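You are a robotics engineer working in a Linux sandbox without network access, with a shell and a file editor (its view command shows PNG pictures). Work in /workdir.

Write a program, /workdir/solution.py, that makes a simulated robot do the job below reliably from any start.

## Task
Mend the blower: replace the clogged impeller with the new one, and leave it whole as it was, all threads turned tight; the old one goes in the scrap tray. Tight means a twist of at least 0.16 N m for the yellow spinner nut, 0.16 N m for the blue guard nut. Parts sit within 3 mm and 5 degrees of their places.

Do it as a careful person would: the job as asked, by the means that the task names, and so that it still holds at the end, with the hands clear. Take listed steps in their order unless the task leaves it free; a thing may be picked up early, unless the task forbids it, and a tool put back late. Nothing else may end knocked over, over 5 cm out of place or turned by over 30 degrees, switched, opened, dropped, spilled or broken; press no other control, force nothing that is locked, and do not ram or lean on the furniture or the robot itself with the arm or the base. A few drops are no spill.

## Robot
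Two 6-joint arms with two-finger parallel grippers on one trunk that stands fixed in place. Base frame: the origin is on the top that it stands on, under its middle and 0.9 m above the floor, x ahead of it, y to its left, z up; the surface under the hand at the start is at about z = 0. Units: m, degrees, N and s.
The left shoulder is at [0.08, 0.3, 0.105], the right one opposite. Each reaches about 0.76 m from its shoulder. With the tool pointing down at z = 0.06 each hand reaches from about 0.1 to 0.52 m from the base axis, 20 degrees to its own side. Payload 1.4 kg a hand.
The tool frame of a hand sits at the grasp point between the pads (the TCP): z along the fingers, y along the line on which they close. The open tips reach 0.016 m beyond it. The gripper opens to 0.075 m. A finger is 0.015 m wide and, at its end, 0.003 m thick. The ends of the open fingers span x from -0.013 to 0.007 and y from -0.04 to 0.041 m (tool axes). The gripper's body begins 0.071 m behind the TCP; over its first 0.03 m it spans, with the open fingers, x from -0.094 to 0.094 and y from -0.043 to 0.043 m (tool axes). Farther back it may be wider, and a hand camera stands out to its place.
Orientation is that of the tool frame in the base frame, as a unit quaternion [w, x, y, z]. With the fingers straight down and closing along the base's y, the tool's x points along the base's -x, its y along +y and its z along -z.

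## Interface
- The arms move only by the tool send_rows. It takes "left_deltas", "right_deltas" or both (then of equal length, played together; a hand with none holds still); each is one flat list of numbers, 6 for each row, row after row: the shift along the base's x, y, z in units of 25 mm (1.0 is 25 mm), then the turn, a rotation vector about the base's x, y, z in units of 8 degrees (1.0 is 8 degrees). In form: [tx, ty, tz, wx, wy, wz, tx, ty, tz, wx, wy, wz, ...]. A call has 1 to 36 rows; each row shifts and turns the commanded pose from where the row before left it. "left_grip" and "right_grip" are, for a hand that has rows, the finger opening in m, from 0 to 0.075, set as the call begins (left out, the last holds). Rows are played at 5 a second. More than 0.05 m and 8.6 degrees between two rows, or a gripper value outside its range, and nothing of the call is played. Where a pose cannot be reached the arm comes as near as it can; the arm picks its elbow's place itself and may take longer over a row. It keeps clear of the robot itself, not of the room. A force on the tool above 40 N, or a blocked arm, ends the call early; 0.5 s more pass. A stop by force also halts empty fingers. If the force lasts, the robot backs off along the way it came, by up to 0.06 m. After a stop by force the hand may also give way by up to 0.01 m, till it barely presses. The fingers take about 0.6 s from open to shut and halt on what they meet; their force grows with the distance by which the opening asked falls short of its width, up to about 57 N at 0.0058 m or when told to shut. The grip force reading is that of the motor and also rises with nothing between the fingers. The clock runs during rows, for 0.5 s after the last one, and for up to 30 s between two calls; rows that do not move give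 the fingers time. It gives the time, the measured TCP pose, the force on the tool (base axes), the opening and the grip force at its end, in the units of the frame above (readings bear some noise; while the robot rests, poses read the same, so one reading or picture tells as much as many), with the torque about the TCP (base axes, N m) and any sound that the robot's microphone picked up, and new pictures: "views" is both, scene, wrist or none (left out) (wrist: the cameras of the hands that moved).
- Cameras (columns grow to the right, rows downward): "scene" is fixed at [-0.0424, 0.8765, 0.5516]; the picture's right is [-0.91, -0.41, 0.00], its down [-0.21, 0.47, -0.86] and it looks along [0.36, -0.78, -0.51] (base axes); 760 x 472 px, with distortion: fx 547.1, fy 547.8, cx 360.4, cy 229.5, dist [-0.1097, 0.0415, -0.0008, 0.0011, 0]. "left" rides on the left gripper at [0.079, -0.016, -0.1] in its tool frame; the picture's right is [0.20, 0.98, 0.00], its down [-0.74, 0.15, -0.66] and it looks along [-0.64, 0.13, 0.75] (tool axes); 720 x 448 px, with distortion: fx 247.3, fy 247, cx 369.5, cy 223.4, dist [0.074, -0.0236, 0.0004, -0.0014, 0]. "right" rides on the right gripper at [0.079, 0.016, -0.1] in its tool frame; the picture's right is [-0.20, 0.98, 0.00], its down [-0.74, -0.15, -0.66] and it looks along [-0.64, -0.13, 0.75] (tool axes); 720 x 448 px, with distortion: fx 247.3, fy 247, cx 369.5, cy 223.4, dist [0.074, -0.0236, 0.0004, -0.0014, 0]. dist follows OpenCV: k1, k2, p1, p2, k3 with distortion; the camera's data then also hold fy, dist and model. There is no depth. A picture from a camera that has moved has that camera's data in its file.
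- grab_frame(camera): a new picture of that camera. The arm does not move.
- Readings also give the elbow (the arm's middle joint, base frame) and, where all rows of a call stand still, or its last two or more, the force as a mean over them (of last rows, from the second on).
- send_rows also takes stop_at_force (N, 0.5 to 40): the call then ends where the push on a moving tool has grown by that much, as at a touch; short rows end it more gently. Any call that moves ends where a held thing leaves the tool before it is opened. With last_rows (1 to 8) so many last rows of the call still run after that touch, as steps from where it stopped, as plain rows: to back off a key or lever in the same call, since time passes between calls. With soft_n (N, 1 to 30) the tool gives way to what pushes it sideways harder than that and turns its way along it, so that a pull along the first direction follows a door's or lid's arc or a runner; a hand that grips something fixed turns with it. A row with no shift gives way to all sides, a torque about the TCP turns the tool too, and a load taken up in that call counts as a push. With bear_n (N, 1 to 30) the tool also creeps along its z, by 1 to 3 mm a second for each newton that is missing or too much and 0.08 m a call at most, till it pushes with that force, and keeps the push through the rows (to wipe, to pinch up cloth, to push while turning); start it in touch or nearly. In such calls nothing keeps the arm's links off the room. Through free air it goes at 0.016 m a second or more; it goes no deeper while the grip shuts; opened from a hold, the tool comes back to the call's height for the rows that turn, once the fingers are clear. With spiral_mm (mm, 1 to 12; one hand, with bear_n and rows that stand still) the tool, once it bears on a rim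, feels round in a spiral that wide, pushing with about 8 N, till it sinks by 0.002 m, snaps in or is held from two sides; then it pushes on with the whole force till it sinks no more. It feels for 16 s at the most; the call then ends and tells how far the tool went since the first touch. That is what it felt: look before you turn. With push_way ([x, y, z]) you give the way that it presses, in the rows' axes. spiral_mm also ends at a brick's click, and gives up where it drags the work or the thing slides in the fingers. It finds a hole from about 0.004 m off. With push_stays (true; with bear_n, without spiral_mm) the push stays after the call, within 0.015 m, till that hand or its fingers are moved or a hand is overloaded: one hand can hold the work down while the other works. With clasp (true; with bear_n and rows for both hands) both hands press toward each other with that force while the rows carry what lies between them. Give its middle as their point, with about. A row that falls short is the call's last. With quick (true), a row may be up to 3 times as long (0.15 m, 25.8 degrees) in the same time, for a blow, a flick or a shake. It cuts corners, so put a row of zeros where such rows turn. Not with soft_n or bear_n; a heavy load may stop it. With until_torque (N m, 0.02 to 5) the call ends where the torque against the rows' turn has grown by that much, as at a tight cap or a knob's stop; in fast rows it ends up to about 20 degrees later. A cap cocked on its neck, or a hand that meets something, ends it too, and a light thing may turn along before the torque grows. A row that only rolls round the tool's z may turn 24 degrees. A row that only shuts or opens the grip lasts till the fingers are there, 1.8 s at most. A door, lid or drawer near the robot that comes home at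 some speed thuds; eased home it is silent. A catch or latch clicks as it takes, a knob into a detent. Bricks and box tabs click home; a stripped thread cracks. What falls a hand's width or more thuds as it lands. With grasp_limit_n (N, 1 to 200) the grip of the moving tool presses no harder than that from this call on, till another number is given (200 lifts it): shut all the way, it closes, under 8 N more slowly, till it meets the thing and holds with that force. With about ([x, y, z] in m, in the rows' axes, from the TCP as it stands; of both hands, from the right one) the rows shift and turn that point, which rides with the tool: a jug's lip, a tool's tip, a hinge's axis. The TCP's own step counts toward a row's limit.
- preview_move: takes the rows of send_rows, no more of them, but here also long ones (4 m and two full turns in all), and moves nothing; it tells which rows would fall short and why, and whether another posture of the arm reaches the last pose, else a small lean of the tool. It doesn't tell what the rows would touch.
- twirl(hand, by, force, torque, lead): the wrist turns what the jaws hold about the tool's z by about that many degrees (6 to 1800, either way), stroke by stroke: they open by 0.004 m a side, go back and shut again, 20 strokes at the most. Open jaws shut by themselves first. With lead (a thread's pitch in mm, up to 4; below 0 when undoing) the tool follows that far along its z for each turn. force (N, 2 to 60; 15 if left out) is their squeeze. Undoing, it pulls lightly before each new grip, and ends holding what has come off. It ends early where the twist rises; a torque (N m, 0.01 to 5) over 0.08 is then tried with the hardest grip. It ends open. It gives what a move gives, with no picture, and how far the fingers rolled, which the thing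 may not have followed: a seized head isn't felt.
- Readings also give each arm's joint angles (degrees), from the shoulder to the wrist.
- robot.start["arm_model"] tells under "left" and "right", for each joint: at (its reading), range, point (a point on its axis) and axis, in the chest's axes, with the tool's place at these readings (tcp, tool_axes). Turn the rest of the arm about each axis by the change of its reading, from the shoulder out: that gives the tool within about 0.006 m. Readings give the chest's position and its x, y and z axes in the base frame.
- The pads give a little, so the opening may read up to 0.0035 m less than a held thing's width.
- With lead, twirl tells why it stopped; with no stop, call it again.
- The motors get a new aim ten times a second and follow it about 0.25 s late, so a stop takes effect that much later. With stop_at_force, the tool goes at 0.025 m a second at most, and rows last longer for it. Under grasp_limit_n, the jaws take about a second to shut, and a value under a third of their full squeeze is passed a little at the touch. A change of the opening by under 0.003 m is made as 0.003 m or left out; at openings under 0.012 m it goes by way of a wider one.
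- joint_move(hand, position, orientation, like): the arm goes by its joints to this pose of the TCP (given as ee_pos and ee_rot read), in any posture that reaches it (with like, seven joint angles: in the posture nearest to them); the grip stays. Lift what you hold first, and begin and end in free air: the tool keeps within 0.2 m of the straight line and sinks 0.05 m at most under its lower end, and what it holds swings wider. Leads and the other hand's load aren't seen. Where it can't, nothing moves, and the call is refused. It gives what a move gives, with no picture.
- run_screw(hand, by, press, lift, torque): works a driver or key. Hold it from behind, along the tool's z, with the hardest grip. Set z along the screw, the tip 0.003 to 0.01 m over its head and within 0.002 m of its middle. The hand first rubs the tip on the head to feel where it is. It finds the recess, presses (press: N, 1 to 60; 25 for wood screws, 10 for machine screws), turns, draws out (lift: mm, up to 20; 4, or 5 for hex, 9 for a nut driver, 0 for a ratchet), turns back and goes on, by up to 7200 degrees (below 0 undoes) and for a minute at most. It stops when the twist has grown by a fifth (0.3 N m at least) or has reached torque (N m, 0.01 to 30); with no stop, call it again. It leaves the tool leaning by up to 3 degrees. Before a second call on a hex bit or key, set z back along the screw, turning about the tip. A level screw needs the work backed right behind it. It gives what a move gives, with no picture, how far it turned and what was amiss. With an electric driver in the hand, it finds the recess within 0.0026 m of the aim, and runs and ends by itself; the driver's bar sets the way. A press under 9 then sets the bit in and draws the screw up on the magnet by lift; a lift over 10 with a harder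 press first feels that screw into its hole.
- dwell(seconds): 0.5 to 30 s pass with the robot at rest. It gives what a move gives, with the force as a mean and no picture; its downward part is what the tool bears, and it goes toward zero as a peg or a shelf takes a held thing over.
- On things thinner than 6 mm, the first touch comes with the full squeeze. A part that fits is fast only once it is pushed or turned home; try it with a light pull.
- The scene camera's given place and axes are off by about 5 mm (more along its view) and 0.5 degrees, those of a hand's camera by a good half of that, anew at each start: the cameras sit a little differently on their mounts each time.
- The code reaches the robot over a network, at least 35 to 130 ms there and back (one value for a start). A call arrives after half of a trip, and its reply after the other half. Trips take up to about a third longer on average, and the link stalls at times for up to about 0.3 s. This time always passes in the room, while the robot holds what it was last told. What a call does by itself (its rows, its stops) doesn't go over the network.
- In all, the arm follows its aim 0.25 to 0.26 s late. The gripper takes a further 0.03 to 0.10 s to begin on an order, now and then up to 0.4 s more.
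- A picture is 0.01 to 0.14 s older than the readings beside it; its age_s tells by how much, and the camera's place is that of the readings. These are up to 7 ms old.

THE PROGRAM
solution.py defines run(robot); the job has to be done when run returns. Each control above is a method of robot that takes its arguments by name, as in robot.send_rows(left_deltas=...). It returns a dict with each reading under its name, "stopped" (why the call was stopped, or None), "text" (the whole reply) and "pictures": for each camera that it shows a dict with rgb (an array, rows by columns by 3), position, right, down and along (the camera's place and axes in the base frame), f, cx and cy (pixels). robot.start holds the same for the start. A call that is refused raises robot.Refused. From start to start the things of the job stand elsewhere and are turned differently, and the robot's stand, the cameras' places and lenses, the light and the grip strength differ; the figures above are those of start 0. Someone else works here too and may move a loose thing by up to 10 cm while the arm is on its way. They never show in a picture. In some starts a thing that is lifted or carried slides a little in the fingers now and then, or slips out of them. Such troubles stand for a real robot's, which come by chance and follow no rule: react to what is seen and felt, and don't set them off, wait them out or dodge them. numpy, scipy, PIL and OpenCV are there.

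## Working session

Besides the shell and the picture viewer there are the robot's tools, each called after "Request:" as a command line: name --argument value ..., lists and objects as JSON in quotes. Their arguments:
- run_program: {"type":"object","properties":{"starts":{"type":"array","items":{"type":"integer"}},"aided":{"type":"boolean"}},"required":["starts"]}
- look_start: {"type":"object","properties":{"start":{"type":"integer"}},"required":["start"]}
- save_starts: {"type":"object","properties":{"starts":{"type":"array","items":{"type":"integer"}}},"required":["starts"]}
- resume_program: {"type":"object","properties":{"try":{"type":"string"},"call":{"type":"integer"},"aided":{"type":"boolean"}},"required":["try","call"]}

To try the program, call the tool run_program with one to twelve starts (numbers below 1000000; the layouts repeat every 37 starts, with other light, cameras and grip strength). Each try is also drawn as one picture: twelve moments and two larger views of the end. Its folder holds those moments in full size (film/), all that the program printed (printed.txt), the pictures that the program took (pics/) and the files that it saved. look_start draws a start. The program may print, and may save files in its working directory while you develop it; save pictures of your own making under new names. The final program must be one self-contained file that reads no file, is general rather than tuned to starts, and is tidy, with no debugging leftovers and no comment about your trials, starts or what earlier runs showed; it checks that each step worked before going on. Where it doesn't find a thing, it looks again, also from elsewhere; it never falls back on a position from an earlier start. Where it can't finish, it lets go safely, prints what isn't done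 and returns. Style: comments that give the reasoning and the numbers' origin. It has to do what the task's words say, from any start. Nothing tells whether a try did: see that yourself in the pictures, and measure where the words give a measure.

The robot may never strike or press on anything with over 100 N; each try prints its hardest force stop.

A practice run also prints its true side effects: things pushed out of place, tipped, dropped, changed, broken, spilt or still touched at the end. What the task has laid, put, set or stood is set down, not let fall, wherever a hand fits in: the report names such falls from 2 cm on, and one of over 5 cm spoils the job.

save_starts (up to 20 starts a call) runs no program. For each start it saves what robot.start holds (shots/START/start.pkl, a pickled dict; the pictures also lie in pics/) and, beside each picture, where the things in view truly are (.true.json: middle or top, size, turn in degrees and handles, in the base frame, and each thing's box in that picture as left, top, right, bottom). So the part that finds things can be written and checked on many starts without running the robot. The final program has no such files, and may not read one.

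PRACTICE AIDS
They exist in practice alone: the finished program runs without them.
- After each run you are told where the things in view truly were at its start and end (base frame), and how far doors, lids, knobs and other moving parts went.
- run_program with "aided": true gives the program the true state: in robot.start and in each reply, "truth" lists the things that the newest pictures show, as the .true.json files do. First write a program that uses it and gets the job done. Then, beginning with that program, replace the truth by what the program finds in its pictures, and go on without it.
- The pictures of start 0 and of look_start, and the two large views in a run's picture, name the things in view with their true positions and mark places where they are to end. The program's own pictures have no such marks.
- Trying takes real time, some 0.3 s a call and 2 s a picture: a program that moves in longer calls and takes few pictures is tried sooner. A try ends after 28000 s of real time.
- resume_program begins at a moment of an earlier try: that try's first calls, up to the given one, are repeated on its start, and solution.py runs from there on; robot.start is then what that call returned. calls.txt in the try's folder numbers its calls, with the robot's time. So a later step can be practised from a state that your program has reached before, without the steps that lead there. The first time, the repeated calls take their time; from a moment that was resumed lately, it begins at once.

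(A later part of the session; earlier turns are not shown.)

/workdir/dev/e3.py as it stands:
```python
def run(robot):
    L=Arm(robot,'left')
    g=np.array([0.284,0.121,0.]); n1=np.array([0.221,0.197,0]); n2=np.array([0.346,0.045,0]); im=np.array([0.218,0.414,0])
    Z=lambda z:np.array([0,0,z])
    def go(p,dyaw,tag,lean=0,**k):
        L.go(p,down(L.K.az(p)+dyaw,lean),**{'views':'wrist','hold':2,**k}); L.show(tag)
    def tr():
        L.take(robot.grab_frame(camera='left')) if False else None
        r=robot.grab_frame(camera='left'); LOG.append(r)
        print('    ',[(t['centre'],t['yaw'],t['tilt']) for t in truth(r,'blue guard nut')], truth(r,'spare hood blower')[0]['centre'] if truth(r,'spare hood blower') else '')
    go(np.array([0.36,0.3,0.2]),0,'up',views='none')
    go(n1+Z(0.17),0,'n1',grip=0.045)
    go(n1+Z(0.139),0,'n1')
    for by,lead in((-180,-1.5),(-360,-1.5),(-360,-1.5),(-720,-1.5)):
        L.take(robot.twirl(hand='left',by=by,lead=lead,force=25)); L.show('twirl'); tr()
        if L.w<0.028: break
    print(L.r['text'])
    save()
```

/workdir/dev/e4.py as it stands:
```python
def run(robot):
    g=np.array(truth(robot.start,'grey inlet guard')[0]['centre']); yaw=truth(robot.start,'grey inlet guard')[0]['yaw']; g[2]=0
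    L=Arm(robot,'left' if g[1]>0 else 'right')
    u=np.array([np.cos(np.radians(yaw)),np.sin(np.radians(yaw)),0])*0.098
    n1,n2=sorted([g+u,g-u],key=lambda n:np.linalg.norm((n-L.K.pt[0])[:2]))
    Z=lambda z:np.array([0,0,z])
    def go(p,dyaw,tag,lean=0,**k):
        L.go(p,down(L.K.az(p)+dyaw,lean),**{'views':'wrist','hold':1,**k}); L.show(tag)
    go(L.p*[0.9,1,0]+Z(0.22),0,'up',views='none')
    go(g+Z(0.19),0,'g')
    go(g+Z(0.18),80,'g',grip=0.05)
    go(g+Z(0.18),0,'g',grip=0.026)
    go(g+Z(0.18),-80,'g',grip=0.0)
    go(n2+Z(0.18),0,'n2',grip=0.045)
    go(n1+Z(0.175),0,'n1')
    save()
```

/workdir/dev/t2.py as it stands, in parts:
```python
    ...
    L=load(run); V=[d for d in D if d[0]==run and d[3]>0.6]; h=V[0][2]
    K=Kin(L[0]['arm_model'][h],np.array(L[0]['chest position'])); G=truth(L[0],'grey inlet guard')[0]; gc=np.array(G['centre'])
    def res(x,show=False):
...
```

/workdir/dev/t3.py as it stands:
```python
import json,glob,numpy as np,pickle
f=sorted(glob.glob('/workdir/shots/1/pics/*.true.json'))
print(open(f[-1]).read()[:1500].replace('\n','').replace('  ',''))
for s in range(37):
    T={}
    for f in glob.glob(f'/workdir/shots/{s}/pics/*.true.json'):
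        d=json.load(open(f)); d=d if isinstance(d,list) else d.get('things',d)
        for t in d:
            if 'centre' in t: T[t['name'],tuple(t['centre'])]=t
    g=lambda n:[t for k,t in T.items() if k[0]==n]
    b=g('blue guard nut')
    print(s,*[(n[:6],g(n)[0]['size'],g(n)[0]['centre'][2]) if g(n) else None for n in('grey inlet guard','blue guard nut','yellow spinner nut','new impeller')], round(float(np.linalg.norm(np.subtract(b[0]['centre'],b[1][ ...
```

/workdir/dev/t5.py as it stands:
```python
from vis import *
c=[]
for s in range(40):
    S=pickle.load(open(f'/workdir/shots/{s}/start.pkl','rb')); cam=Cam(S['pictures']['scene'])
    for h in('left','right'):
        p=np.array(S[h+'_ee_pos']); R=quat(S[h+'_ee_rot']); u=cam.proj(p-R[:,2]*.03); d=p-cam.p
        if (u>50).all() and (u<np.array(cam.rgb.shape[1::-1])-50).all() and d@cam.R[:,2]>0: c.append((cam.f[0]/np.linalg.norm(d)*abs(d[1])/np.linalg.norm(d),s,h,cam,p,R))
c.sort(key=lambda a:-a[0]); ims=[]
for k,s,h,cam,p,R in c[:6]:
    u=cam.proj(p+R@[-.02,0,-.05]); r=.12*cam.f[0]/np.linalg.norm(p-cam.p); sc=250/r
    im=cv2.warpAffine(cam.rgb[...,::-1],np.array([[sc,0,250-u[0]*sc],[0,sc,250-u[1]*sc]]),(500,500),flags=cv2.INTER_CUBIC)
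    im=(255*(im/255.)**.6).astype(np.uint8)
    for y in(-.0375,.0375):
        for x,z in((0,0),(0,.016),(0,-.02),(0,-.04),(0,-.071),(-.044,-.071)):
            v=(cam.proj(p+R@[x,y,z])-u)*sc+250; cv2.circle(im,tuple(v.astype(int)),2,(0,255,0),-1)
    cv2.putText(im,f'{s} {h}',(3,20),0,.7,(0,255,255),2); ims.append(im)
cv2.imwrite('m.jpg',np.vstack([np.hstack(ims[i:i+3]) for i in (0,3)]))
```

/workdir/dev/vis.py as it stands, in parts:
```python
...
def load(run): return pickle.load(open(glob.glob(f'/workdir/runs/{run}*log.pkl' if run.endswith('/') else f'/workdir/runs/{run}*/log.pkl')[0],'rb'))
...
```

View /workdir/dev/m.jpg

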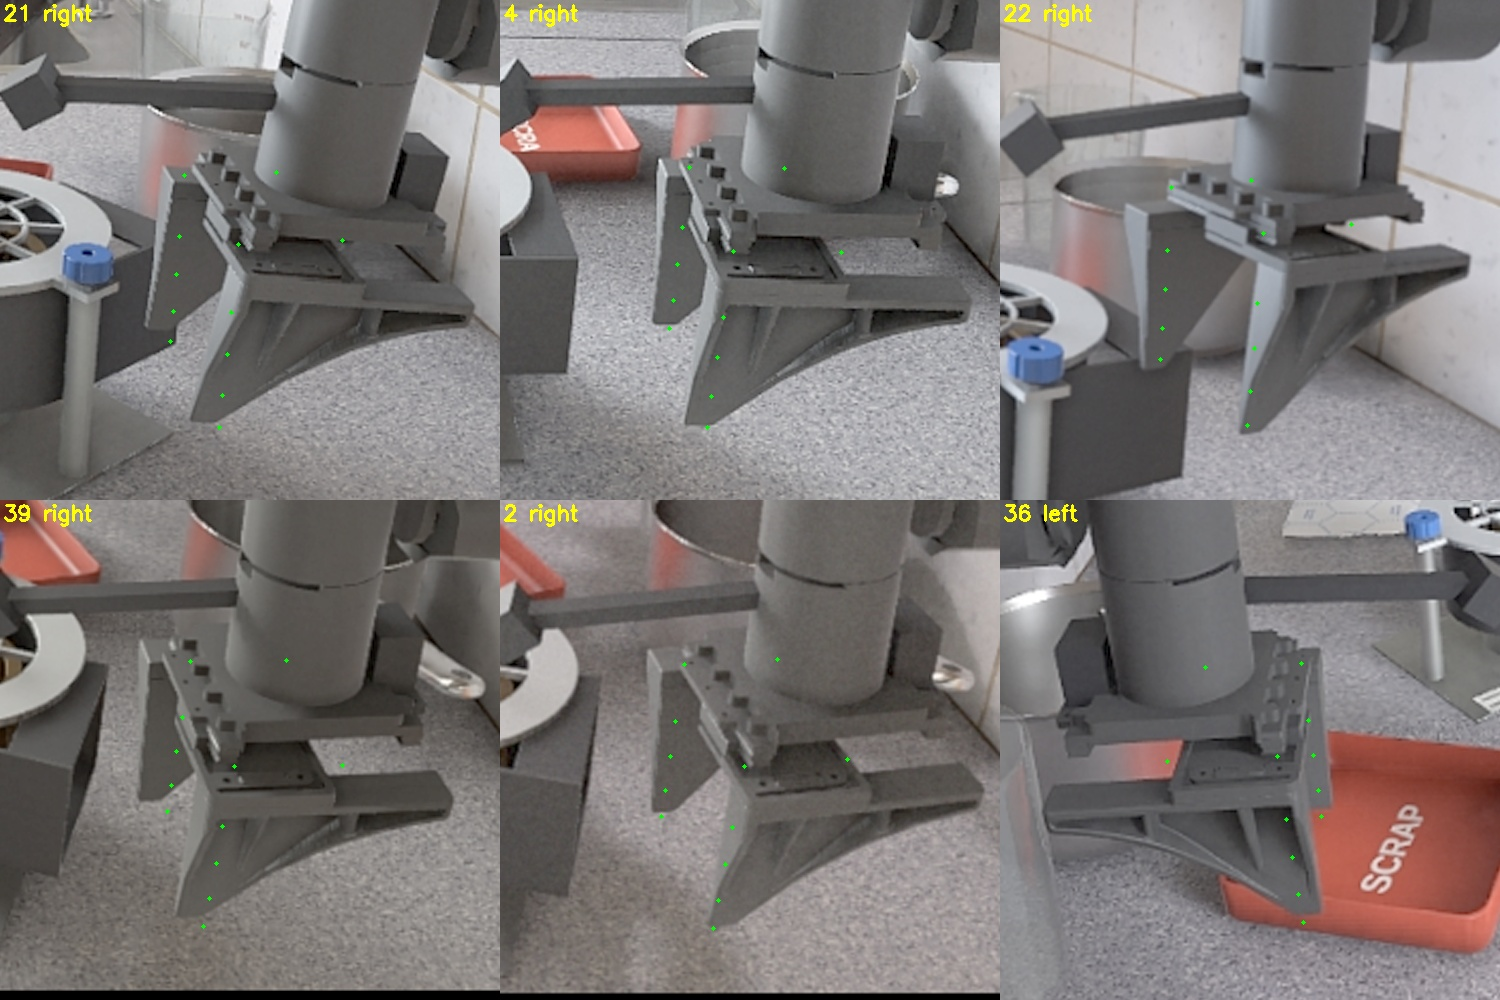

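```bash
cd /workdir/dev; df -h /workdir | tail -1; mkdir -p old; mv e1.py e2.py e3.py e4.py t2.py t3.py t4.py t5.py old/
cat > p1_core.py <<'E'
import numpy as np
import cv2
from scipy.spatial.transform import Rotation


# ---------------------------------------------------------------- frames (4 x 4; metres, degrees)

def rot(v):
    return cv2.Rodrigues(np.radians(np.array(v, float)))[0]


def rotvec(R):
    return np.degrees(Rotation.from_matrix(R).as_rotvec())


def frame(p=(0, 0, 0), R=np.eye(3)):
    T = np.eye(4)
    T[:3, :3], T[:3, 3] = R, p
    return T


def inv(T):
    return frame(-T[:3, :3].T @ T[:3, 3], T[:3, :3].T)


def apply(T, P):
    return np.asarray(P) @ T[:3, :3].T + T[:3, 3]


def nudge(T, d):
    """T shifted by d[:3] and turned about its own origin by d[3:]."""
    return frame(T[:3, 3] + d[:3], rot(d[3:]) @ T[:3, :3])


def gap(T, T0):
    """The nudge that takes T0 to T."""
    return np.r_[T[:3, 3] - T0[:3, 3], rotvec(T[:3, :3] @ T0[:3, :3].T)]


def level(x, y, yaw=0., z=0.):
    return frame((x, y, z), rot((0, 0, yaw)))


def lifted(T, dz):
    return frame((0, 0, dz)) @ T


def heading(T):
    return np.degrees(np.arctan2(-T[0, 1], T[1, 1]))


def wrap(a, period=360.):
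    return (a + period / 2) % period - period / 2


def downward(p, yaw, lean=0.):
    """Fingers down at p. A lean about the closing line keeps the pads upright and adds reach."""
    return frame(p, rot((0, 0, yaw)) @ rot((0, -lean, 0)) @ np.diag([-1., 1, -1]))


def norm(v):
    return float(np.linalg.norm(v))


# ---------------------------------------------------------------- pictures

class Picture:
    def __init__(self, data):
        self.rgb = data['rgb']
        axes = Rotation.from_matrix(np.array([data['right'], data['down'], data['along']]).T)
        self.T = frame(data['position'], axes.as_matrix())
        self.f = np.array([data['f'], data.get('fy', data['f'])])
        self.c = np.array([data['cx'], data['cy']])
        self.dist = np.array(data.get('dist', np.zeros(5)), float)
        self.smooth = cv2.GaussianBlur(self.rgb.astype(np.float32), (0, 0), .8)
        self.clear = np.ones(self.rgb.shape[:2], np.uint8)      # 0 where the own hand hides the view

    def project(self, P, T):
        """Pixels of points P for a camera at T; far outside the picture where they can't be seen."""
        X = (np.asarray(P) - T[:3, 3]) @ T[:3, :3]
        z = np.maximum(X[..., 2], 1e-3)
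        x, y = X[..., 0] / z, X[..., 1] / z
        r2 = np.minimum(x * x + y * y, 3.6 if self.dist[0] > 0 else 1.3)   # the lens model folds back beyond
        k1, k2, p1, p2, k3 = self.dist
        k = 1 + r2 * (k1 + r2 * (k2 + r2 * k3))
        return np.stack([x * k + 2 * p1 * x * y + p2 * (r2 + 2 * x * x),
                         y * k + p1 * (r2 + 2 * y * y) + 2 * p2 * x * y], -1) * self.f + self.c

    def rays(self, uv, T):
        K = np.array([[self.f[0], 0, self.c[0]], [0, self.f[1], self.c[1]], [0, 0, 1]])
        n = cv2.undistortPointsIter(np.array(uv, float).reshape(-1, 1, 2), K, self.dist, None, None, (3, 40, 1e-9))
        d = np.c_[n.reshape(-1, 2), np.ones(len(n))] @ T[:3, :3].T
        return d / np.linalg.norm(d, axis=1)[:, None]

    def on_plane(self, uv, T, z):
        d = self.rays(uv, T)
        return T[:3, 3] + d * ((z - T[2, 3]) / np.minimum(d[:, 2], -1e-3))[:, None]

    def shows(self, uv):
        h, w = self.clear.shape
        inside = (uv > 3).all(-1) & (uv < [w - 4, h - 4]).all(-1)
        i = np.clip(uv, 0, [w - 1, h - 1]).astype(int)
        return inside & (self.clear[i[..., 1], i[..., 0]] > 0)


# ---------------------------------------------------------------- edge models and their fit
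# A model is a table of points on level edges: x, y, z, the outward normal (2), the height of the
# wall under the edge, and which side is brighter (1: the part's own top, 0: unknown).

def ring(r, z, n, out=1, wall=0., bright=0, at=(0, 0)):
    a = (np.arange(n) + .5) * 2 * np.pi / n
    u = np.c_[np.cos(a), np.sin(a)]
    return np.c_[at + r * u, np.full(n, z), u * out, np.full(n, wall), np.full(n, bright)]


def edge(a, b, z, n, wall=0., bright=0):
    a, b = np.array(a, float), np.array(b, float)
    d = (b - a) / norm(b - a)
    t = (np.arange(n)[:, None] + .5) / n
    return np.c_[a + t * (b - a), np.full(n, z), np.tile([d[1], -d[0]], (n, 1)), np.full(n, wall), np.full(n, bright)]


def placed(M, T):
    M = M.copy()
    M[:, :3], M[:, 3:5] = apply(T, M[:, :3]), M[:, 3:5] @ T[:2, :2].T
    return M


def outline(pic, M, T):
    """Pixels and outward picture normals of a model, and which points make a clean step in the picture."""
    P, N = M[:, :3], np.c_[M[:, 3:5], np.zeros(len(M))]
    u = pic.project(P, T)
    t = pic.project(P + np.cross([0, 0, 1e-4], N), T) - u
    n = np.c_[t[:, 1], -t[:, 0]] / (np.linalg.norm(t, axis=1)[:, None] + 1e-12)
    n *= np.sign(((pic.project(P + N * 1e-4, T) - u) * n).sum(1))[:, None]
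    wall = ((pic.project(P - M[:, 5:6] * [0, 0, 1], T) - u) * n).sum(1)
    return u, n, pic.shows(u) & (wall < 1)       # where the wall shows, it has the colour of the top


def find_edges(pic, M, T, reach):
    """For each model point the likeliest step within `reach` pixels along its normal."""
    u, n, ok = outline(pic, M, T)
    s = np.arange(-reach - 4, reach + 4.01, .5)
    side = np.linspace(-2.5, 2.5, 5)[:, None, None, None] * np.c_[-n[:, 1], n[:, 0]][:, None]
    X = (u[:, None] + s[:, None] * n[:, None] + side).astype(np.float32)
    S = np.array([cv2.remap(pic.smooth, x[..., 0], x[..., 1], cv2.INTER_LINEAR, borderMode=cv2.BORDER_REPLICATE) for x in X])
    profile = S.mean(0)
    step, s = profile[:, 6:-8] - profile[:, 8:-6], s[7:-7]
    # A true edge runs smoothly along itself; the speckles of the counter do not.
    rough = S.mean(3).std(0)
    rough = sum(rough[:, k:k + len(s)] for k in range(5, 10)) / 5
    g = np.where(M[:, 6:7] != 0, step.mean(2) * M[:, 6:7], np.linalg.norm(step, axis=2) / 1.7)
    q = g / (1 + rough)
    peak = (g[:, 1:-1] >= g[:, :-2]) & (g[:, 1:-1] > g[:, 2:])
    score = np.where(peak, np.tanh(q[:, 1:-1] / 8) * np.exp(-.5 * (s[1:-1] / reach) ** 2), 0)
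    i, j = np.arange(len(M)), score.argmax(1) + 1
    a, b, c = g[i, j - 1], g[i, j], g[i, j + 1]
    offset = s[j] + .25 * (a - c) / np.minimum(a - 2 * b + c, -1e-6)
    found = ok & (score.max(1) > 0) & (q[i, j] > 1)
    return u + offset[:, None] * n, n, ok, found, np.tanh(q[i, j] / 4)


def coarse_turn(pic, M, T, reach):
    """The camera T turned so that the model, slid as a whole by up to `reach` pixels, meets most edges."""
    u, n, ok = outline(pic, M, T)
    if ok.sum() < 10:
        return T
    light = cv2.GaussianBlur(np.sqrt(pic.smooth.mean(2) + 10) * 2, (0, 0), 1.3)
    gx, gy = [cv2.copyMakeBorder(cv2.Sobel(light, -1, *d) * pic.clear, *[reach] * 4, 0) for d in ((1, 0), (0, 1))]
    votes, size = 0, 2 * reach + 1
    for (x, y), (a, b), bright in zip(np.round(u[ok]).astype(int), n[ok], M[ok, 6]):
        g = np.clip(-gx[y:y + size, x:x + size] * a - gy[y:y + size, x:x + size] * b, -6, 6)
        votes = votes + (g * bright if bright else .5 * np.abs(g))
    shift = np.array(np.unravel_index(votes.argmax(), votes.shape)[::-1]) - reach
    seen, expected = pic.rays([u[ok].mean(0) + shift, u[ok].mean(0)], T)
    return nudge(T, np.r_[0, 0, 0, np.degrees(np.cross(seen, expected))])


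def fit_view(pic, M, prior, cov, search=0):
    """Camera pose in the model's frame, its information matrix, and the share and count of edges met."""
    T = coarse_turn(pic, M, prior, search) if search else prior
    weight, h = np.linalg.inv(cov), np.diag([1e-5] * 3 + [1e-2] * 3)
    for reach in (12, 8, 5, 3, 2, 2) if search > 25 else (6, 4, 3, 2, 2):
        e, n, visible, ok, w = find_edges(pic, M, T, reach)
        if ok.sum() < 8:
            return prior, np.zeros((6, 6)), 0., 0
        for _ in range(3):
            r, *moved = [((pic.project(M[ok, :3], nudge(T, d)) - e[ok]) * n[ok]).sum(1) for d in [np.zeros(6), *h]]
            J = (np.array(moved) - r).T / np.diag(h)
            W = 2 * w[ok] / (1 + (3 * r / reach) ** 2) ** 2       # a good edge counts as 0.7 px
            H = J.T @ (J * W[:, None])
            T = nudge(T, -np.linalg.solve(H + weight, J.T @ (W * r) + weight @ gap(T, prior)))
    met = int((np.abs(r) < .8).sum())
    return T, H, met / visible.sum(), met


def spread(metres, degrees):
    return np.diag(np.r_[np.broadcast_to(metres, 3), np.broadcast_to(degrees, 3)] ** 2)


def jacobian(f, x, steps):
    T = f(x)
    return T, np.array([gap(f(x + d), T) / d.sum() for d in np.diag(steps)]).T
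E
cat > p2_arm.py <<'E'


# ---------------------------------------------------------------- the arms

GRIP = frame((0, 0, .008))      # the middle of the pads' ends, in the tool frame; all poses here are of this point
JOINTS = [0, 1, 3, 4, 5, 6]     # the third of the seven listed joints is a dummy


class Unfinished(Exception):
    pass


class Chain:
    """The arm as its motors believe it to be."""

    def __init__(self, model, chest):
        self.home, self.limits = np.array(model['at'])[JOINTS], np.array(model['range'])[JOINTS]
        self.points = np.array(model['point'])[JOINTS] + chest
        self.axes = np.array(model['axis'])[JOINTS]
        self.axes /= np.linalg.norm(self.axes, axis=1)[:, None]
        self.tool = frame(np.add(model['tcp'], chest), Rotation.from_matrix(np.array(model['tool_axes']).T).as_matrix())

    def fk(self, q, with_jacobian=False):
        R, t, P, A = np.eye(3), np.zeros(3), [], []
        for point, axis, angle in zip(self.points, self.axes, q - self.home):
            P.append(R @ point + t)
            A.append(R @ axis)
            R = R @ rot(axis * angle)
            t = P[-1] - R @ point
        T = frame(t, R) @ self.tool
        return (T, np.vstack([np.cross(A, T[:3, 3] - P).T, np.transpose(A)])) if with_jacobian else T

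    def bearing(self, p):
        return np.degrees(np.arctan2(p[1] - self.points[0, 1], p[0] - self.points[0, 0]))

    def ik(self, T, q=None):
        if q is None:       # elbow up, hand down
            az = self.bearing(T[:3, 3])
            q = np.array([az * self.axes[0, 2], 15, 90, 75, 90, wrap(heading(T) - az) * self.axes[5, 2]])
        for _ in range(25):
            now, J = self.fk(q, True)
            e = gap(T, now)
            e[3:] = np.radians(e[3:])
            if np.abs(e).max() < 2e-5:
                return q
            dq = np.degrees(np.linalg.solve(J.T @ J + 1e-6 * np.eye(6), J.T @ e))
            q = q + dq * min(1, 20 / np.abs(dq).max())
        return None


class Arm:
    """One arm, moved in true coordinates.

    The readings come from the motors, whose zeros are off by degrees. `errors` holds the six joint
    offsets, a shift of the whole arm and the camera's slip on its mount; Survey learns them.
    """
    PRIOR = np.array([.8, .8, 1.8, 3.5, 1.5, 1.7] + [.0035] * 3 + [.0025] * 3 + [.3] * 3)

    def __init__(self, robot, side):
        self.robot, self.side = robot, side
        self.chain = Chain(robot.start['arm_model'][side], np.array(robot.start['chest position']))
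        self.foot = self.chain.points[0, :2]
        self.errors = np.zeros(15)
        self.bias = np.zeros(6)         # what the command needs beyond the aim to overcome sag and friction
        self.mount = None
        self.note(robot.start)
        self.mount = inv(self.tcp) @ Picture(robot.start['pictures'][side]).T
        self.sent, self.aim = self.tcp, self.q

    def note(self, reply):
        r = {k[len(self.side) + 1:]: v for k, v in reply.items() if k.startswith(self.side + '_')}
        self.reply, self.picture = reply, None
        self.tcp = frame(r['ee_pos'], Rotation.from_quat(np.roll(r['ee_rot'], -1)).as_matrix())
        self.width, self.squeeze = r['gripper_width'], r['gripper_force']
        self.force, self.moment = np.array(r.get('mean force', r['wrist_force'])), np.array(r['moment'])
        if self.mount is not None and self.side in reply.get('pictures', {}):
            self.picture = Picture(reply['pictures'][self.side])
            self.tcp = self.picture.T @ inv(self.mount)     # the camera's axes come with more digits
        coarse = np.array(r['joint angles'])[JOINTS]
        fine = self.chain.ik(self.tcp, coarse)
        self.q = coarse if fine is None else fine

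    def shift(self, errors):
        # The offsets leave the hand's place nearly right in the starting posture and grow from there.
        return errors[6:9] + self.chain.tool[:3, 3] - self.chain.fk(self.chain.home + errors[:6])[:3, 3]

    def true_tool(self, q, errors):
        return frame(self.shift(errors)) @ self.chain.fk(q + errors[:6])

    def lens(self, errors=None):
        """The camera in the tool frame."""
        return nudge(self.mount, (self.errors if errors is None else errors)[9:])

    def camera(self, errors=None):
        errors = self.errors if errors is None else errors
        return self.true_tool(self.q, errors) @ self.lens(errors)

    def pose(self, q=None):
        return self.true_tool(self.q if q is None else q, self.errors) @ GRIP

    def solve(self, T, margin=3., near=None):
        """Motor angles that put the grip truly at T, or None."""
        offsets = self.errors[:6]
        q = self.chain.ik(frame(-self.shift(self.errors)) @ T @ inv(GRIP), None if near is None else near + offsets)
        if q is None:
            return None
        q = q - offsets
        room = min((q - self.chain.limits[:, 0]).min(), (self.chain.limits[:, 1] - q).min())
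        return q if room > margin and q[2] > 35 else None      # a nearly straight elbow is weak and inexact

    def facing(self, p, turn=0., lean=0.):
        """A downward pose at p, turned by `turn` from the arm's own plane and leaning no more than it must."""
        for more in np.arange(lean, 66, 2.5):
            T = downward(p, self.chain.bearing(p) + turn, more)
            if self.solve(T, 4.) is not None:
                return T
        return None

    def send(self, angles, grip=None, wait=0, still=0, look=False, **options):
        """Plays one row for each set of motor angles, with `wait` rows at rest before and `still` after."""
        rows = [np.zeros(6)] * wait
        for q in angles:
            T = self.chain.fk(np.clip(q + self.bias, *(self.chain.limits + [.7, -.7]).T))
            rows.append(gap(T, self.sent) / ([.025] * 3 + [8.] * 3))
            self.sent, self.aim = T, q
        rows += [np.zeros(6)] * still
        for start in range(0, len(rows), 36):
            args = {self.side + '_deltas': np.ravel(rows[start:start + 36]).tolist(), **options}
            if grip is not None:
                args[self.side + '_grip'] = float(grip)
            if look and start + 36 >= len(rows):
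                args['views'] = 'wrist'
            self.note(self.robot.send_rows(**args))
            cut = bool(self.reply['stopped']) or 'out of reach' in self.reply['text']
            if cut or 'bear_n' in options:       # the robot goes on from where the hand now is
                self.sent, self.aim = self.tcp, self.q - self.bias
            if cut:
                return False
        return True

    def steps(self, way, step, turn):
        """Angles along way(0..1), eased at both ends, in rows of at most `step` m and `turn` degrees."""
        n = 1
        while True:
            t = np.arange(1, n + 1) / n
            qs = [way(s) for s in t - .5 * np.sin(2 * np.pi * t) / (2 * np.pi)]
            if any(q is None for q in qs):
                raise Unfinished('a pose on the way is out of reach')
            Ts = [self.sent] + [self.chain.fk(q + self.bias) for q in qs]
            d = np.array([gap(b, a) for a, b in zip(Ts, Ts[1:])])
            size = np.c_[np.linalg.norm(d[:, :3], axis=1) / step, np.linalg.norm(d[:, 3:], axis=1) / turn]
            if size.max() <= 1:
                return qs
            if n > 150:
                raise Unfinished('the way has a jump')
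            n = max(n + 1, int(n * min(size.max(), 4)))

    def catch_up(self):
        """Takes what was last commanded as the aim, so that a way can begin there without a jump."""
        q = self.chain.ik(self.sent, self.aim + self.bias)
        self.aim = self.aim if q is None else q - self.bias

    def line(self, T, step=.03, turn=7.5, **options):
        self.catch_up()
        T0 = self.pose(self.aim)
        d = gap(T, T0)
        return self.send(self.steps(lambda s: self.solve(nudge(T0, d * s), -3., self.aim), step, turn), **options)

    def swing(self, T, step=.045, turn=8., **options):
        """Goes to T evenly in every joint."""
        self.catch_up()
        q0, q1 = self.aim, self.solve(T, 0.)
        if q1 is None:
            raise Unfinished('a pose is out of reach')
        return self.send(self.steps(lambda s: q0 + (q1 - q0) * s, step, turn), **options)

    def miss(self):
        d = gap(self.pose(self.aim), self.pose())
        return norm(d[:3]), norm(d[3:])

    def settle(self, within=.001, tries=3, **options):
        """In free air: adds what the soft joints fall short by to the command until the hand is there."""
        for _ in range(tries):
            metres, degrees = self.miss()
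            if metres < within and degrees < 700 * within:
                break
            self.bias = np.clip(self.bias + .9 * np.clip(self.aim - self.q, -2.5, 2.5), -6, 6)
            self.send([self.aim], **options)

    def look(self):
        if self.picture is None:
            self.send([], still=1, look=True)
        return self.picture


class Survey:
    """Kalman filter over both arms' errors and the place (x, y, yaw) of the blower and of one loose thing."""
    BLOWER, LOOSE = slice(30, 33), slice(33, 36)
    VIEW_NOISE = spread(.0005, .15)         # play in the joints
    STEPS = np.array([.01] * 6 + [1e-5] * 6 + [.01] * 3 + [1e-5, 1e-5, .01])

    def __init__(self, arms):
        self.x = np.zeros(36)
        self.P = np.diag(np.r_[Arm.PRIOR, Arm.PRIOR, np.ones(6)] ** 2)
        self.own = {arm.side: np.arange(15) + 15 * i for i, arm in enumerate(arms)}
        self.arms = arms

    def expect(self, thing, place, metres, degrees):
        self.x[thing] = place
        self.P[thing, :] = self.P[:, thing] = 0
        self.loosen(thing, metres, degrees)

    def loosen(self, thing, metres, degrees):
        self.P[thing, thing] += np.diag([metres, metres, degrees]) ** 2

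    def where(self, thing):
        return level(*self.x[thing])

    def observe(self, arm, model, thing, search=0, share=.55, count=40):
        """Fits the model in the arm's picture; returns the camera's pose in the model's frame, or None."""
        pic, own = arm.look(), self.own[arm.side]
        i = np.r_[own, np.arange(36)[thing]]

        def view(x):
            return inv(level(*x[15:])) @ arm.camera(x[:15])

        self.P[own[:6], own[:6]] += .03 ** 2      # sag makes the offsets drift with the posture
        x0, P = self.x[i], self.P[np.ix_(i, i)]
        T0, J = jacobian(view, x0, self.STEPS)
        S = J @ P @ J.T + self.VIEW_NOISE
        T, H, met_share, met = fit_view(pic, model, T0, S, search)
        d = gap(T, T0)
        self.last = met_share, met, d @ np.linalg.solve(S, d), d
        if met_share < share or met < count or d @ np.linalg.solve(S, d) > 60:
            return None
        x = x0
        for _ in range(3):
            Tx, J = jacobian(view, x, self.STEPS)
            W = np.linalg.inv(J @ P @ J.T + self.VIEW_NOISE)
            step = self.P[:, i] @ J.T @ W @ (gap(T, Tx) + J @ (x - x0))
            x = x0 + step[i]
        C = self.P[:, i] @ J.T
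        self.P = self.P - C @ (W - W @ np.linalg.solve(W + H, W)) @ C.T
        self.x = self.x + step
        for a in self.arms:
            a.errors = self.x[self.own[a.side]]
        return T
E
cat > dbg.py <<'E'


# ======== dev harness
import pickle, traceback, time
LOG = []
NOTES = open('notes.txt', 'w')
np.set_printoptions(linewidth=250, suppress=True, precision=4)
def say(*a):
    print('#%d t=%.0f' % (len(LOG) - 1, LOG[-1]['clock']), *a, file=NOTES, flush=True)
def pack(r):
    r = dict(r); r['pictures'] = {k: {**v, 'rgb': cv2.imencode('.png', v['rgb'])[1]} for k, v in r.get('pictures', {}).items()}
    return r
class Rec:
    def __init__(s, robot):
        s.robot = robot; s.start = robot.start; s.Refused = robot.Refused; LOG.append(pack(robot.start))
    def __getattr__(s, name):
        def f(**k):
            r = getattr(s.robot, name)(**k); e = pack(r); e['call'] = (name, k); LOG.append(e); return r
        return f
_note = Arm.note
def note(s, reply):
    _note(s, reply)
    LOG[-1]['dbg'] = dict(side=s.side, q=s.q, sent=getattr(s, 'sent', None), aim=getattr(s, 'aim', None), bias=s.bias, errors=s.errors, mount=s.mount, pose=s.pose(), tcp=s.tcp)
Arm.note = note
_obs = Survey.observe
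def observe(s, arm, model, thing, *a, **k):
    T = _obs(s, arm, model, thing, *a, **k)
    LOG[-1].setdefault('fits', []).append((model, T, s.x.copy()))
    say('  obs', arm.side[0], 'ok' if T is not None else 'FAIL', 'share %.2f n %d chi %.0f' % s.last[:3], np.round(s.last[3] * [1000, 1000, 1000, 1, 1, 1], 1), s.x[thing])
    return T
Survey.observe = observe
def extra(r):
    std = ('clock', 'left_', 'right_', 'chest', 'left joints', 'right joints', 'truth')
    return ' | '.join(l for l in r['text'].split('\n') if l and not l.startswith(std))
def show(a, tag=''):
    d = gap(a.pose(), a.pose(a.aim))
    say(tag, 'G', np.round(a.pose()[:3, 3] * 1000, 1), 'yaw %.0f' % heading(a.pose()), 'miss', np.round(d * [1000, 1000, 1000, 1, 1, 1], 1), 'F', np.round(a.force, 1), 'M', a.moment, 'w %.1f/%.0f' % (a.width * 1000, a.squeeze), a.reply['stopped'] or '', extra(a.reply))
def truth(r, name): return [t for t in r.get('truth', []) if t['name'] == name and 'centre' in t]
def tell(a, *names):
    say('   truth', *[(n[:6], t['centre'], t['yaw'], t['tilt']) for n in names for t in truth(a.reply, n)])
def guarded(f):
    def run(robot):
        try: f(Rec(robot))
        except Exception: say(traceback.format_exc()); print(traceback.format_exc()[-400:])
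        finally: pickle.dump(LOG, open('log.pkl', 'wb'))
    return run
E
cat > p3_parts.py <<'E'


# ---------------------------------------------------------------- the parts (measured on the blower)

STUD = .098         # each guard stud lies this far from the shaft, along the blower's x


def guard_model():
    parts = [ring(.087, .120, 120, wall=.004), ring(.060, .120, 96, -1, .004, 1), ring(.036, .120, 32, -1, .003, 1),
             ring(.039, .120, 32, 1, .003, 1), ring(.012, .140, 24, wall=.02)]
    for a, b in ((.017, .033), (.042, .057)):
        spoke = np.vstack([edge((a, -.0018), (b, -.0018), .120, 4, .003, 1), edge((b, .0018), (a, .0018), .120, 4, .003, 1)])
        parts += [placed(spoke, level(0, 0, 45 * k)) for k in range(8)]
    return np.vstack(parts)


GUARD = guard_model()
E
cat > e5.py <<'E'

def plan(a,p,span=192):
    best=None; az=a.chain.bearing(p)
    for lean in (0,5,10,15,20,25,30):
        q0=a.solve(downward(p,az,lean),4.)
        if q0 is None: continue
        lim=[]
        for s in(-1,1):
            q,y=q0,0
            while y<132:
                q=a.solve(downward(p,az+s*(y+6),lean),4.,q)
                if q is None: break
                y+=6
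            lim.append(az+s*y)
        if best is None or lim[1]-lim[0]>best[2]-best[1]: best=(lean,*lim)
        if lim[1]-lim[0]>=span: break
    return best
def arc(a,p,lean,y0,y1,rate=22,dz=0):
    n=int(np.ceil(abs(y1-y0)/rate)); q=a.aim; out=[]
    for i in range(1,n+1):
        q=a.solve(downward(p+[0,0,dz*i/n],y0+(y1-y0)*i/n,lean),-5,q); out.append(q)
    return out
def undo(a,S,p,name,hand=1,maxs=20):
    lean,y0,y1=plan(a,p); say('plan',lean,y0,y1)
    if hand<0: y0,y1=y1,y0
    a.swing(downward(p+[0,0,.03],y0,lean+5),grip=.044); a.line(downward(p,y0,lean),step=.012); a.settle(); show(a,'at'); 
    z0=p[2]; tot=0
    for k in range(maxs):
        a.send([],grip=0.,still=1); show(a,'shut'); zs=a.pose()[2,3]
        if k==0:
            y=y0
            for j in range(10):
                a.send(arc(a,p,lean,y,y+4*hand,2),still=2); y+=4*hand; show(a,'  creep')
            a.send(arc(a,p,lean,y,y1),quick=True)
        else: a.send(arc(a,p,lean,y0,y1),quick=True)
        tot+=abs(y1-y0); show(a,'turned %d'%tot)
        if tot>1000:
            a.line(downward(p+[0,0,.008],y1,lean),still=1,look=True); show(a,'  pull'); tell(a,name)
            if a.miss()[0]<.0035 or a.pose()[2,3]>p[2]+.0055:
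                a.line(downward(p+[0,0,.02],y1,lean),still=1,look=True); show(a,'  pull2'); tell(a,name)
                if a.pose()[2,3]>p[2]+.013: return lean,y1
            a.line(downward(p,y1,lean))
        p=p+[0,0,.001*abs(y1-y0)/360]
        a.send(arc(a,p,lean,y1,y0),grip=.044,wait=2,quick=True); show(a,'back'); a.settle(.002)
    raise Unfinished('still on')
def putdown(a,p,turn=0):
    g=a.pose()[:3,3]; a.swing(a.facing(np.r_[g[:2],.19])); a.swing(a.facing(np.r_[p[:2],.19],turn)); a.swing(a.facing(np.add(p,[0,0,.02]),turn)); a.settle(); a.look(); show(a,'above')
    T=a.facing(np.array(p)+[0,0,.02],turn)
    a.line(lifted(T,-.016),step=.008); show(a,'near')
    for k in range(5): a.line(lifted(T,-.018-.002*k),still=2); show(a,' down')
    a.send([],grip=.044,still=2,look=True); show(a,'open'); a.line(lifted(T,.05),still=1,look=True); a.swing(a.facing(np.r_[p[:2],.19]))
@guarded
def run(robot):
    G=truth(robot.start,'grey inlet guard')[0]; arms=[Arm(robot,'left'),Arm(robot,'right')]; S=Survey(arms); a=arms[G['centre'][1]<0]; sg=np.sign(G['centre'][1])
    S.expect(S.BLOWER,[*G['centre'][:2],G['yaw']],.005,2); g=np.r_[G['centre'][:2],.185]
    a.swing(a.facing(np.r_[a.foot+[.25,0],.21]))
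    for turn,dp in((0,[0,0,.01]),(80,[0,0,0]),(-80,[0,0,0]),(0,[.04,0,0])):
        a.swing(a.facing(g+dp,turn),still=1,look=True); show(a,'view'); S.observe(a,GUARD,S.BLOWER,60 if turn==0 else 30)
    say('errors',a.errors)
    B=S.where(S.BLOWER); nuts=sorted([apply(B,[s*STUD,0,.133]) for s in(-1,1)],key=lambda n:norm(n[:2]-a.foot))
    for i,n in enumerate(nuts):
        a.swing(a.facing(n+[0,0,.04],0),still=1,look=True); S.loosen(S.BLOWER,.002,1); S.observe(a,GUARD,S.BLOWER,20)
        n=min([apply(S.where(S.BLOWER),[s*STUD,0,.133]) for s in(-1,1)],key=lambda m:norm(m-n))
        undo(a,S,n,'blue guard nut'); putdown(a,[.14,sg*(.64-.06*i) if sg<0 else .64,.012] if i==0 or sg<0 else [.21,.64,.012])
    a.swing(a.facing(g),still=1,look=True,grip=.044); S.loosen(S.BLOWER,.003,2); S.observe(a,GUARD,S.BLOWER,20)
    B=S.where(S.BLOWER); T=a.facing(apply(B,[0,0,.165])); T=lifted(T,-.032)
    a.swing(lifted(T,.02)); a.line(T,step=.01); a.settle(); a.look(); show(a,'knob'); a.send([],grip=0.,still=2,look=True); show(a,'shut')
    for dz in(.004,.008,.012,.02,.03): a.line(lifted(T,dz),still=2,look=dz>.01); show(a,'lift'); tell(a,'grey inlet guard')
    putdown(a,[.01,sg*.56,.017]); tell(a,'grey inlet guard')
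    for turn,dp in((0,[0,0,.0]),(80,[0,0,-.02]),(-80,[0,0,-.02]),(0,[.04,0,-.02]),(0,[-.05,0,-.02]),(0,[0,0,-.05])):
        a.swing(a.facing(g+dp,turn),still=1,look=True); show(a,'view')
    tell(a,'spare hood blower','yellow spinner nut','clogged impeller')
    p=apply(B,[0,0,.097]); lean,y0,y1=plan(a,p); y=(y0+y1)/2; lean=max(lean,8)
    a.swing(downward(p+[0,0,.03],y,lean),grip=.04); a.line(downward(p,y,lean),step=.01); a.settle(); a.look(); show(a,'yellow'); a.send([],grip=0.,still=2,look=True); show(a,'shut')
    for d in [4]*6+[20]+[-4]*12+[-20]:
        a.send(arc(a,p,lean,y,y+d,2 if abs(d)<5 else 5),still=2,look=abs(d)>5); y+=d; show(a,'creep %d'%d)
        if abs(d)>5: tell(a,'spare hood blower','yellow spinner nut','clogged impeller')
        if abs(a.moment[2])>.5: break
    a.send([],grip=.04,still=2,look=True)
E
cat p1_core.py p2_arm.py p3_parts.py dbg.py e5.py > ../solution.py
cat > fake.py <<'E'
# dry run against a kinematic stand-in, to catch plain errors
import sys,pickle,numpy as np,importlib.util,os,time
os.makedirs('/tmp/fk',exist_ok=True); os.chdir('/tmp/fk')
sp=importlib.util.spec_from_file_location('s','/workdir/solution.py'); m=importlib.util.module_from_spec(sp); sp.loader.exec_module(m)
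import json,glob
class Fake:
    class Refused(Exception): pass
    def __init__(s,n):
        s.start=pickle.load(open(f'/workdir/shots/{n}/start.pkl','rb')); s.start['truth']=sum([json.load(open(f))['things'] for f in glob.glob(f'/workdir/shots/{n}/pics/*.true.json')],[])
        s.r=dict(s.start); s.T={}; s.C={}; s.M={}; s.t=0
        for h in('left','right'):
            s.T[h]=m.frame(s.r[h+'_ee_pos'],m.Rotation.from_quat(np.roll(s.r[h+'_ee_rot'],-1)).as_matrix()); s.C[h]=m.Chain(s.r['arm_model'][h],np.array(s.r['chest position'])); s.M[h]=m.inv(s.T[h])@m.Picture(s.r['pictures'][h]).T
    def send_rows(s,**k):
        r=dict(s.r); r['pictures']={}; r['stopped']=None; r['text']=''
        for h in('left','right'):
            if h+'_deltas' not in k: continue
            R=np.reshape(k[h+'_deltas'],(-1,6))*([.025]*3+[8]*3); assert 1<=len(R)<=36; s.t+=len(R)*.2+.6; f=3 if k.get('quick') else 1
            for d in R:
                assert m.norm(d[:3])<.05*f and m.norm(d[3:])<8.6*f,d
                s.T[h]=m.nudge(s.T[h],d)
            T=s.T[h]; q=s.C[h].ik(T); r[h+'_ee_pos']=T[:3,3].tolist(); r[h+'_ee_rot']=np.roll(m.Rotation.from_matrix(T[:3,:3]).as_quat(),1).tolist(); r[h+'_joint angles']=np.insert(q,2,0).tolist()
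            if 'views' in k: c=T@s.M[h]; r['pictures'][h]={**s.start['pictures'][h],'position':c[:3,3],'right':c[:3,0],'down':c[:3,1],'along':c[:3,2]}
        r['clock']=s.t; s.r=r; return r
t=time.time(); f=Fake(int(sys.argv[1])); m.run(f); print('cpu',time.time()-t,'sim',f.t,'calls',len(m.LOG))
E
python3 fake.py 0; tail -5 /tmp/fk/notes.txt; grep plan /tmp/fk/notes.txt
```

```text
/dev/vda        252G  1.8G   80G   3% /
                       ~~~~~~~~~~^^^^^^^
  File "/workdir/solution.py", line 307, in solve
    q = self.chain.ik(frame(-self.shift(self.errors)) @ T @ inv(GRIP), None if near is None else near + offsets)
                      ~~~~~~~~~~~~~~~~~~~~~~~~~~~~~~~~^~~
ValueError: matmul: Input operand 1 does not have enough dimensions (has 0, gufunc core with signature (n?,k),(k,m?)->(n?,m?) requires 1)

cpu 0.1642913818359375 sim 3.8 calls 3
  File "/workdir/solution.py", line 307, in solve
    q = self.chain.ik(frame(-self.shift(self.errors)) @ T @ inv(GRIP), None if near is None else near + offsets)
                      ~~~~~~~~~~~~~~~~~~~~~~~~~~~~~~~~^~~
ValueError: matmul: Input operand 1 does not have enough dimensions (has 0, gufunc core with signature (n?,k),(k,m?)->(n?,m?) requires 1)
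```

```bash
cd /workdir/dev; python3 - <<'E'
s=open('p2_arm.py').read()
a=s.index('    def facing('); b=s.index('    def send(')
s=s[:a]+'''    def eased(self, T):
        """T tipped outward by as little as brings it within reach: the wrist bends by 88 degrees at most."""
        az = np.radians(self.chain.bearing(T[:3, 3]))
        for tip in np.arange(0, 70, 2.5):
            tipped = nudge(T, [0, 0, 0, tip * np.sin(az), -tip * np.cos(az), 0])
            if self.solve(tipped, 4.) is not None:
                return tipped
        raise Unfinished('a place is out of reach')

    def facing(self, p, turn=0., lean=0.):
        """A downward pose at p, turned by `turn` from the arm's own plane."""
        return self.eased(downward(p, self.chain.bearing(p) + turn, lean))

'''+s[b:]
open('p2_arm.py','w').write(s)
s=open('e5.py').read()
s=s.replace("a.swing(downward(p+[0,0,.03],y0,lean+5),grip=.044); a.line","a.swing(a.eased(downward(p+[0,0,.03],y0,lean)),grip=.044); a.line")
s=s.replace("a.line(downward(p+[0,0,.02],y1,lean),","a.line(a.eased(downward(p+[0,0,.02],y1,lean)),")
s=s.replace("T=a.facing(apply(B,[0,0,.165])); T=lifted(T,-.032)","T=a.facing(apply(B,[0,0,.165]),0,10); T=lifted(T,-.032)").replace("putdown(a,[.01,sg*.56,.017])","putdown(a,[.01,sg*.56,.017],np.degrees(np.arccos(-T[2,2])))")
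s=s.replace("def putdown(a,p,turn=0):","def putdown(a,p,lean=0):").replace(",turn)); a.swing(a.facing(np.add(p,[0,0,.02]),turn))",",0,lean)); a.swing(a.facing(np.add(p,[0,0,.02]),0,lean))").replace("np.array(p)+[0,0,.02],turn)","np.array(p)+[0,0,.02],0,lean)")
s=s.replace("undo(a,S,n,'blue guard nut'); putdown(a,[.14,sg*(.64-.06*i) if sg<0 else .64,.012] if i==0 or sg<0 else [.21,.64,.012])","lean,_=undo(a,S,n,'blue guard nut'); putdown(a,[.15,-.64+.06*i,.011] if sg<0 else [.15+.07*i,.64,.011],lean)")
s=s.replace("lean,y0,y1=plan(a,p); y=(y0+y1)/2; lean=max(lean,8)","lean,y0,y1=plan(a,p); y=(y0+y1)/2; lean=max(lean,10)").replace("a.swing(downward(p+[0,0,.03],y,lean),grip=.04)","a.swing(a.eased(downward(p+[0,0,.04],y,lean)),grip=.04)")
open('e5.py','w').write(s)
E
cat p1_core.py p2_arm.py p3_parts.py dbg.py e5.py > ../solution.py
for s in 0 1 4 23; do python3 fake.py $s; tail -1 /tmp/fk/notes.txt | cut -c1-200; grep plan /tmp/fk/notes.txt; done
```

```text
cpu 1.9324145317077637 sim 270.7999999999998 calls 147
#145 t=270    truth ('spare ', [0.292, 0.127, 0.064], -51.0, 0) ('spare ', [0.292, 0.127, 0.064], -51.0, 0) ('spare ', [0.292, 0.127, 0.064], -51.0, 0) ('yellow', [0.284, 0.121, 0.093], -51.0, 0) ('ye
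#6 t=20 plan 0 -158.3968686875857 93.60313131241429
#45 t=98 plan 10 -119.79199529728675 36.20800470271326
cpu 1.9978902339935303 sim 273.99999999999983 calls 147
#145 t=273    truth ('spare ', [0.253, 0.128, 0.064], -64.0, 0) ('spare ', [0.253, 0.128, 0.064], -64.0, 0) ('spare ', [0.253, 0.128, 0.064], -64.0, 0) ('yellow', [0.243, 0.124, 0.093], -64.0, 0) ('ye
#6 t=20 plan 0 -128.13941896522488 63.86058103477514
#51 t=104 plan 5 -163.46073247314263 64.53926752685737
cpu 1.9536798000335693 sim 272.39999999999986 calls 144
#142 t=271    truth ('spare ', [0.273, -0.119, 0.064], -87.0, 0) ('spare ', [0.273, -0.119, 0.064], -87.0, 0) ('spare ', [0.273, -0.119, 0.064], -87.0, 0) ('yellow', [0.262, -0.119, 0.093], -87.0, 0) 
#6 t=20 plan 0 -98.09780529702797 141.90219470297203
#48 t=102 plan 5 -59.19758984388319 168.80241015611682
cpu 2.1050562858581543 sim 271.0 calls 150
#148 t=270    truth ('spare ', [0.388, -0.129, 0.064], -101.0, 0) ('spare ', [0.388, -0.129, 0.064], -101.0, 0) ('spare ', [0.388, -0.129, 0.064], -101.0, 0) ('yellow', [0.378, -0.127, 0.093], -101.0,
#6 t=20 plan 0 -105.6217673142919 134.3782326857081
#48 t=102 plan 25 -33.35887523094896 110.64112476905103
```

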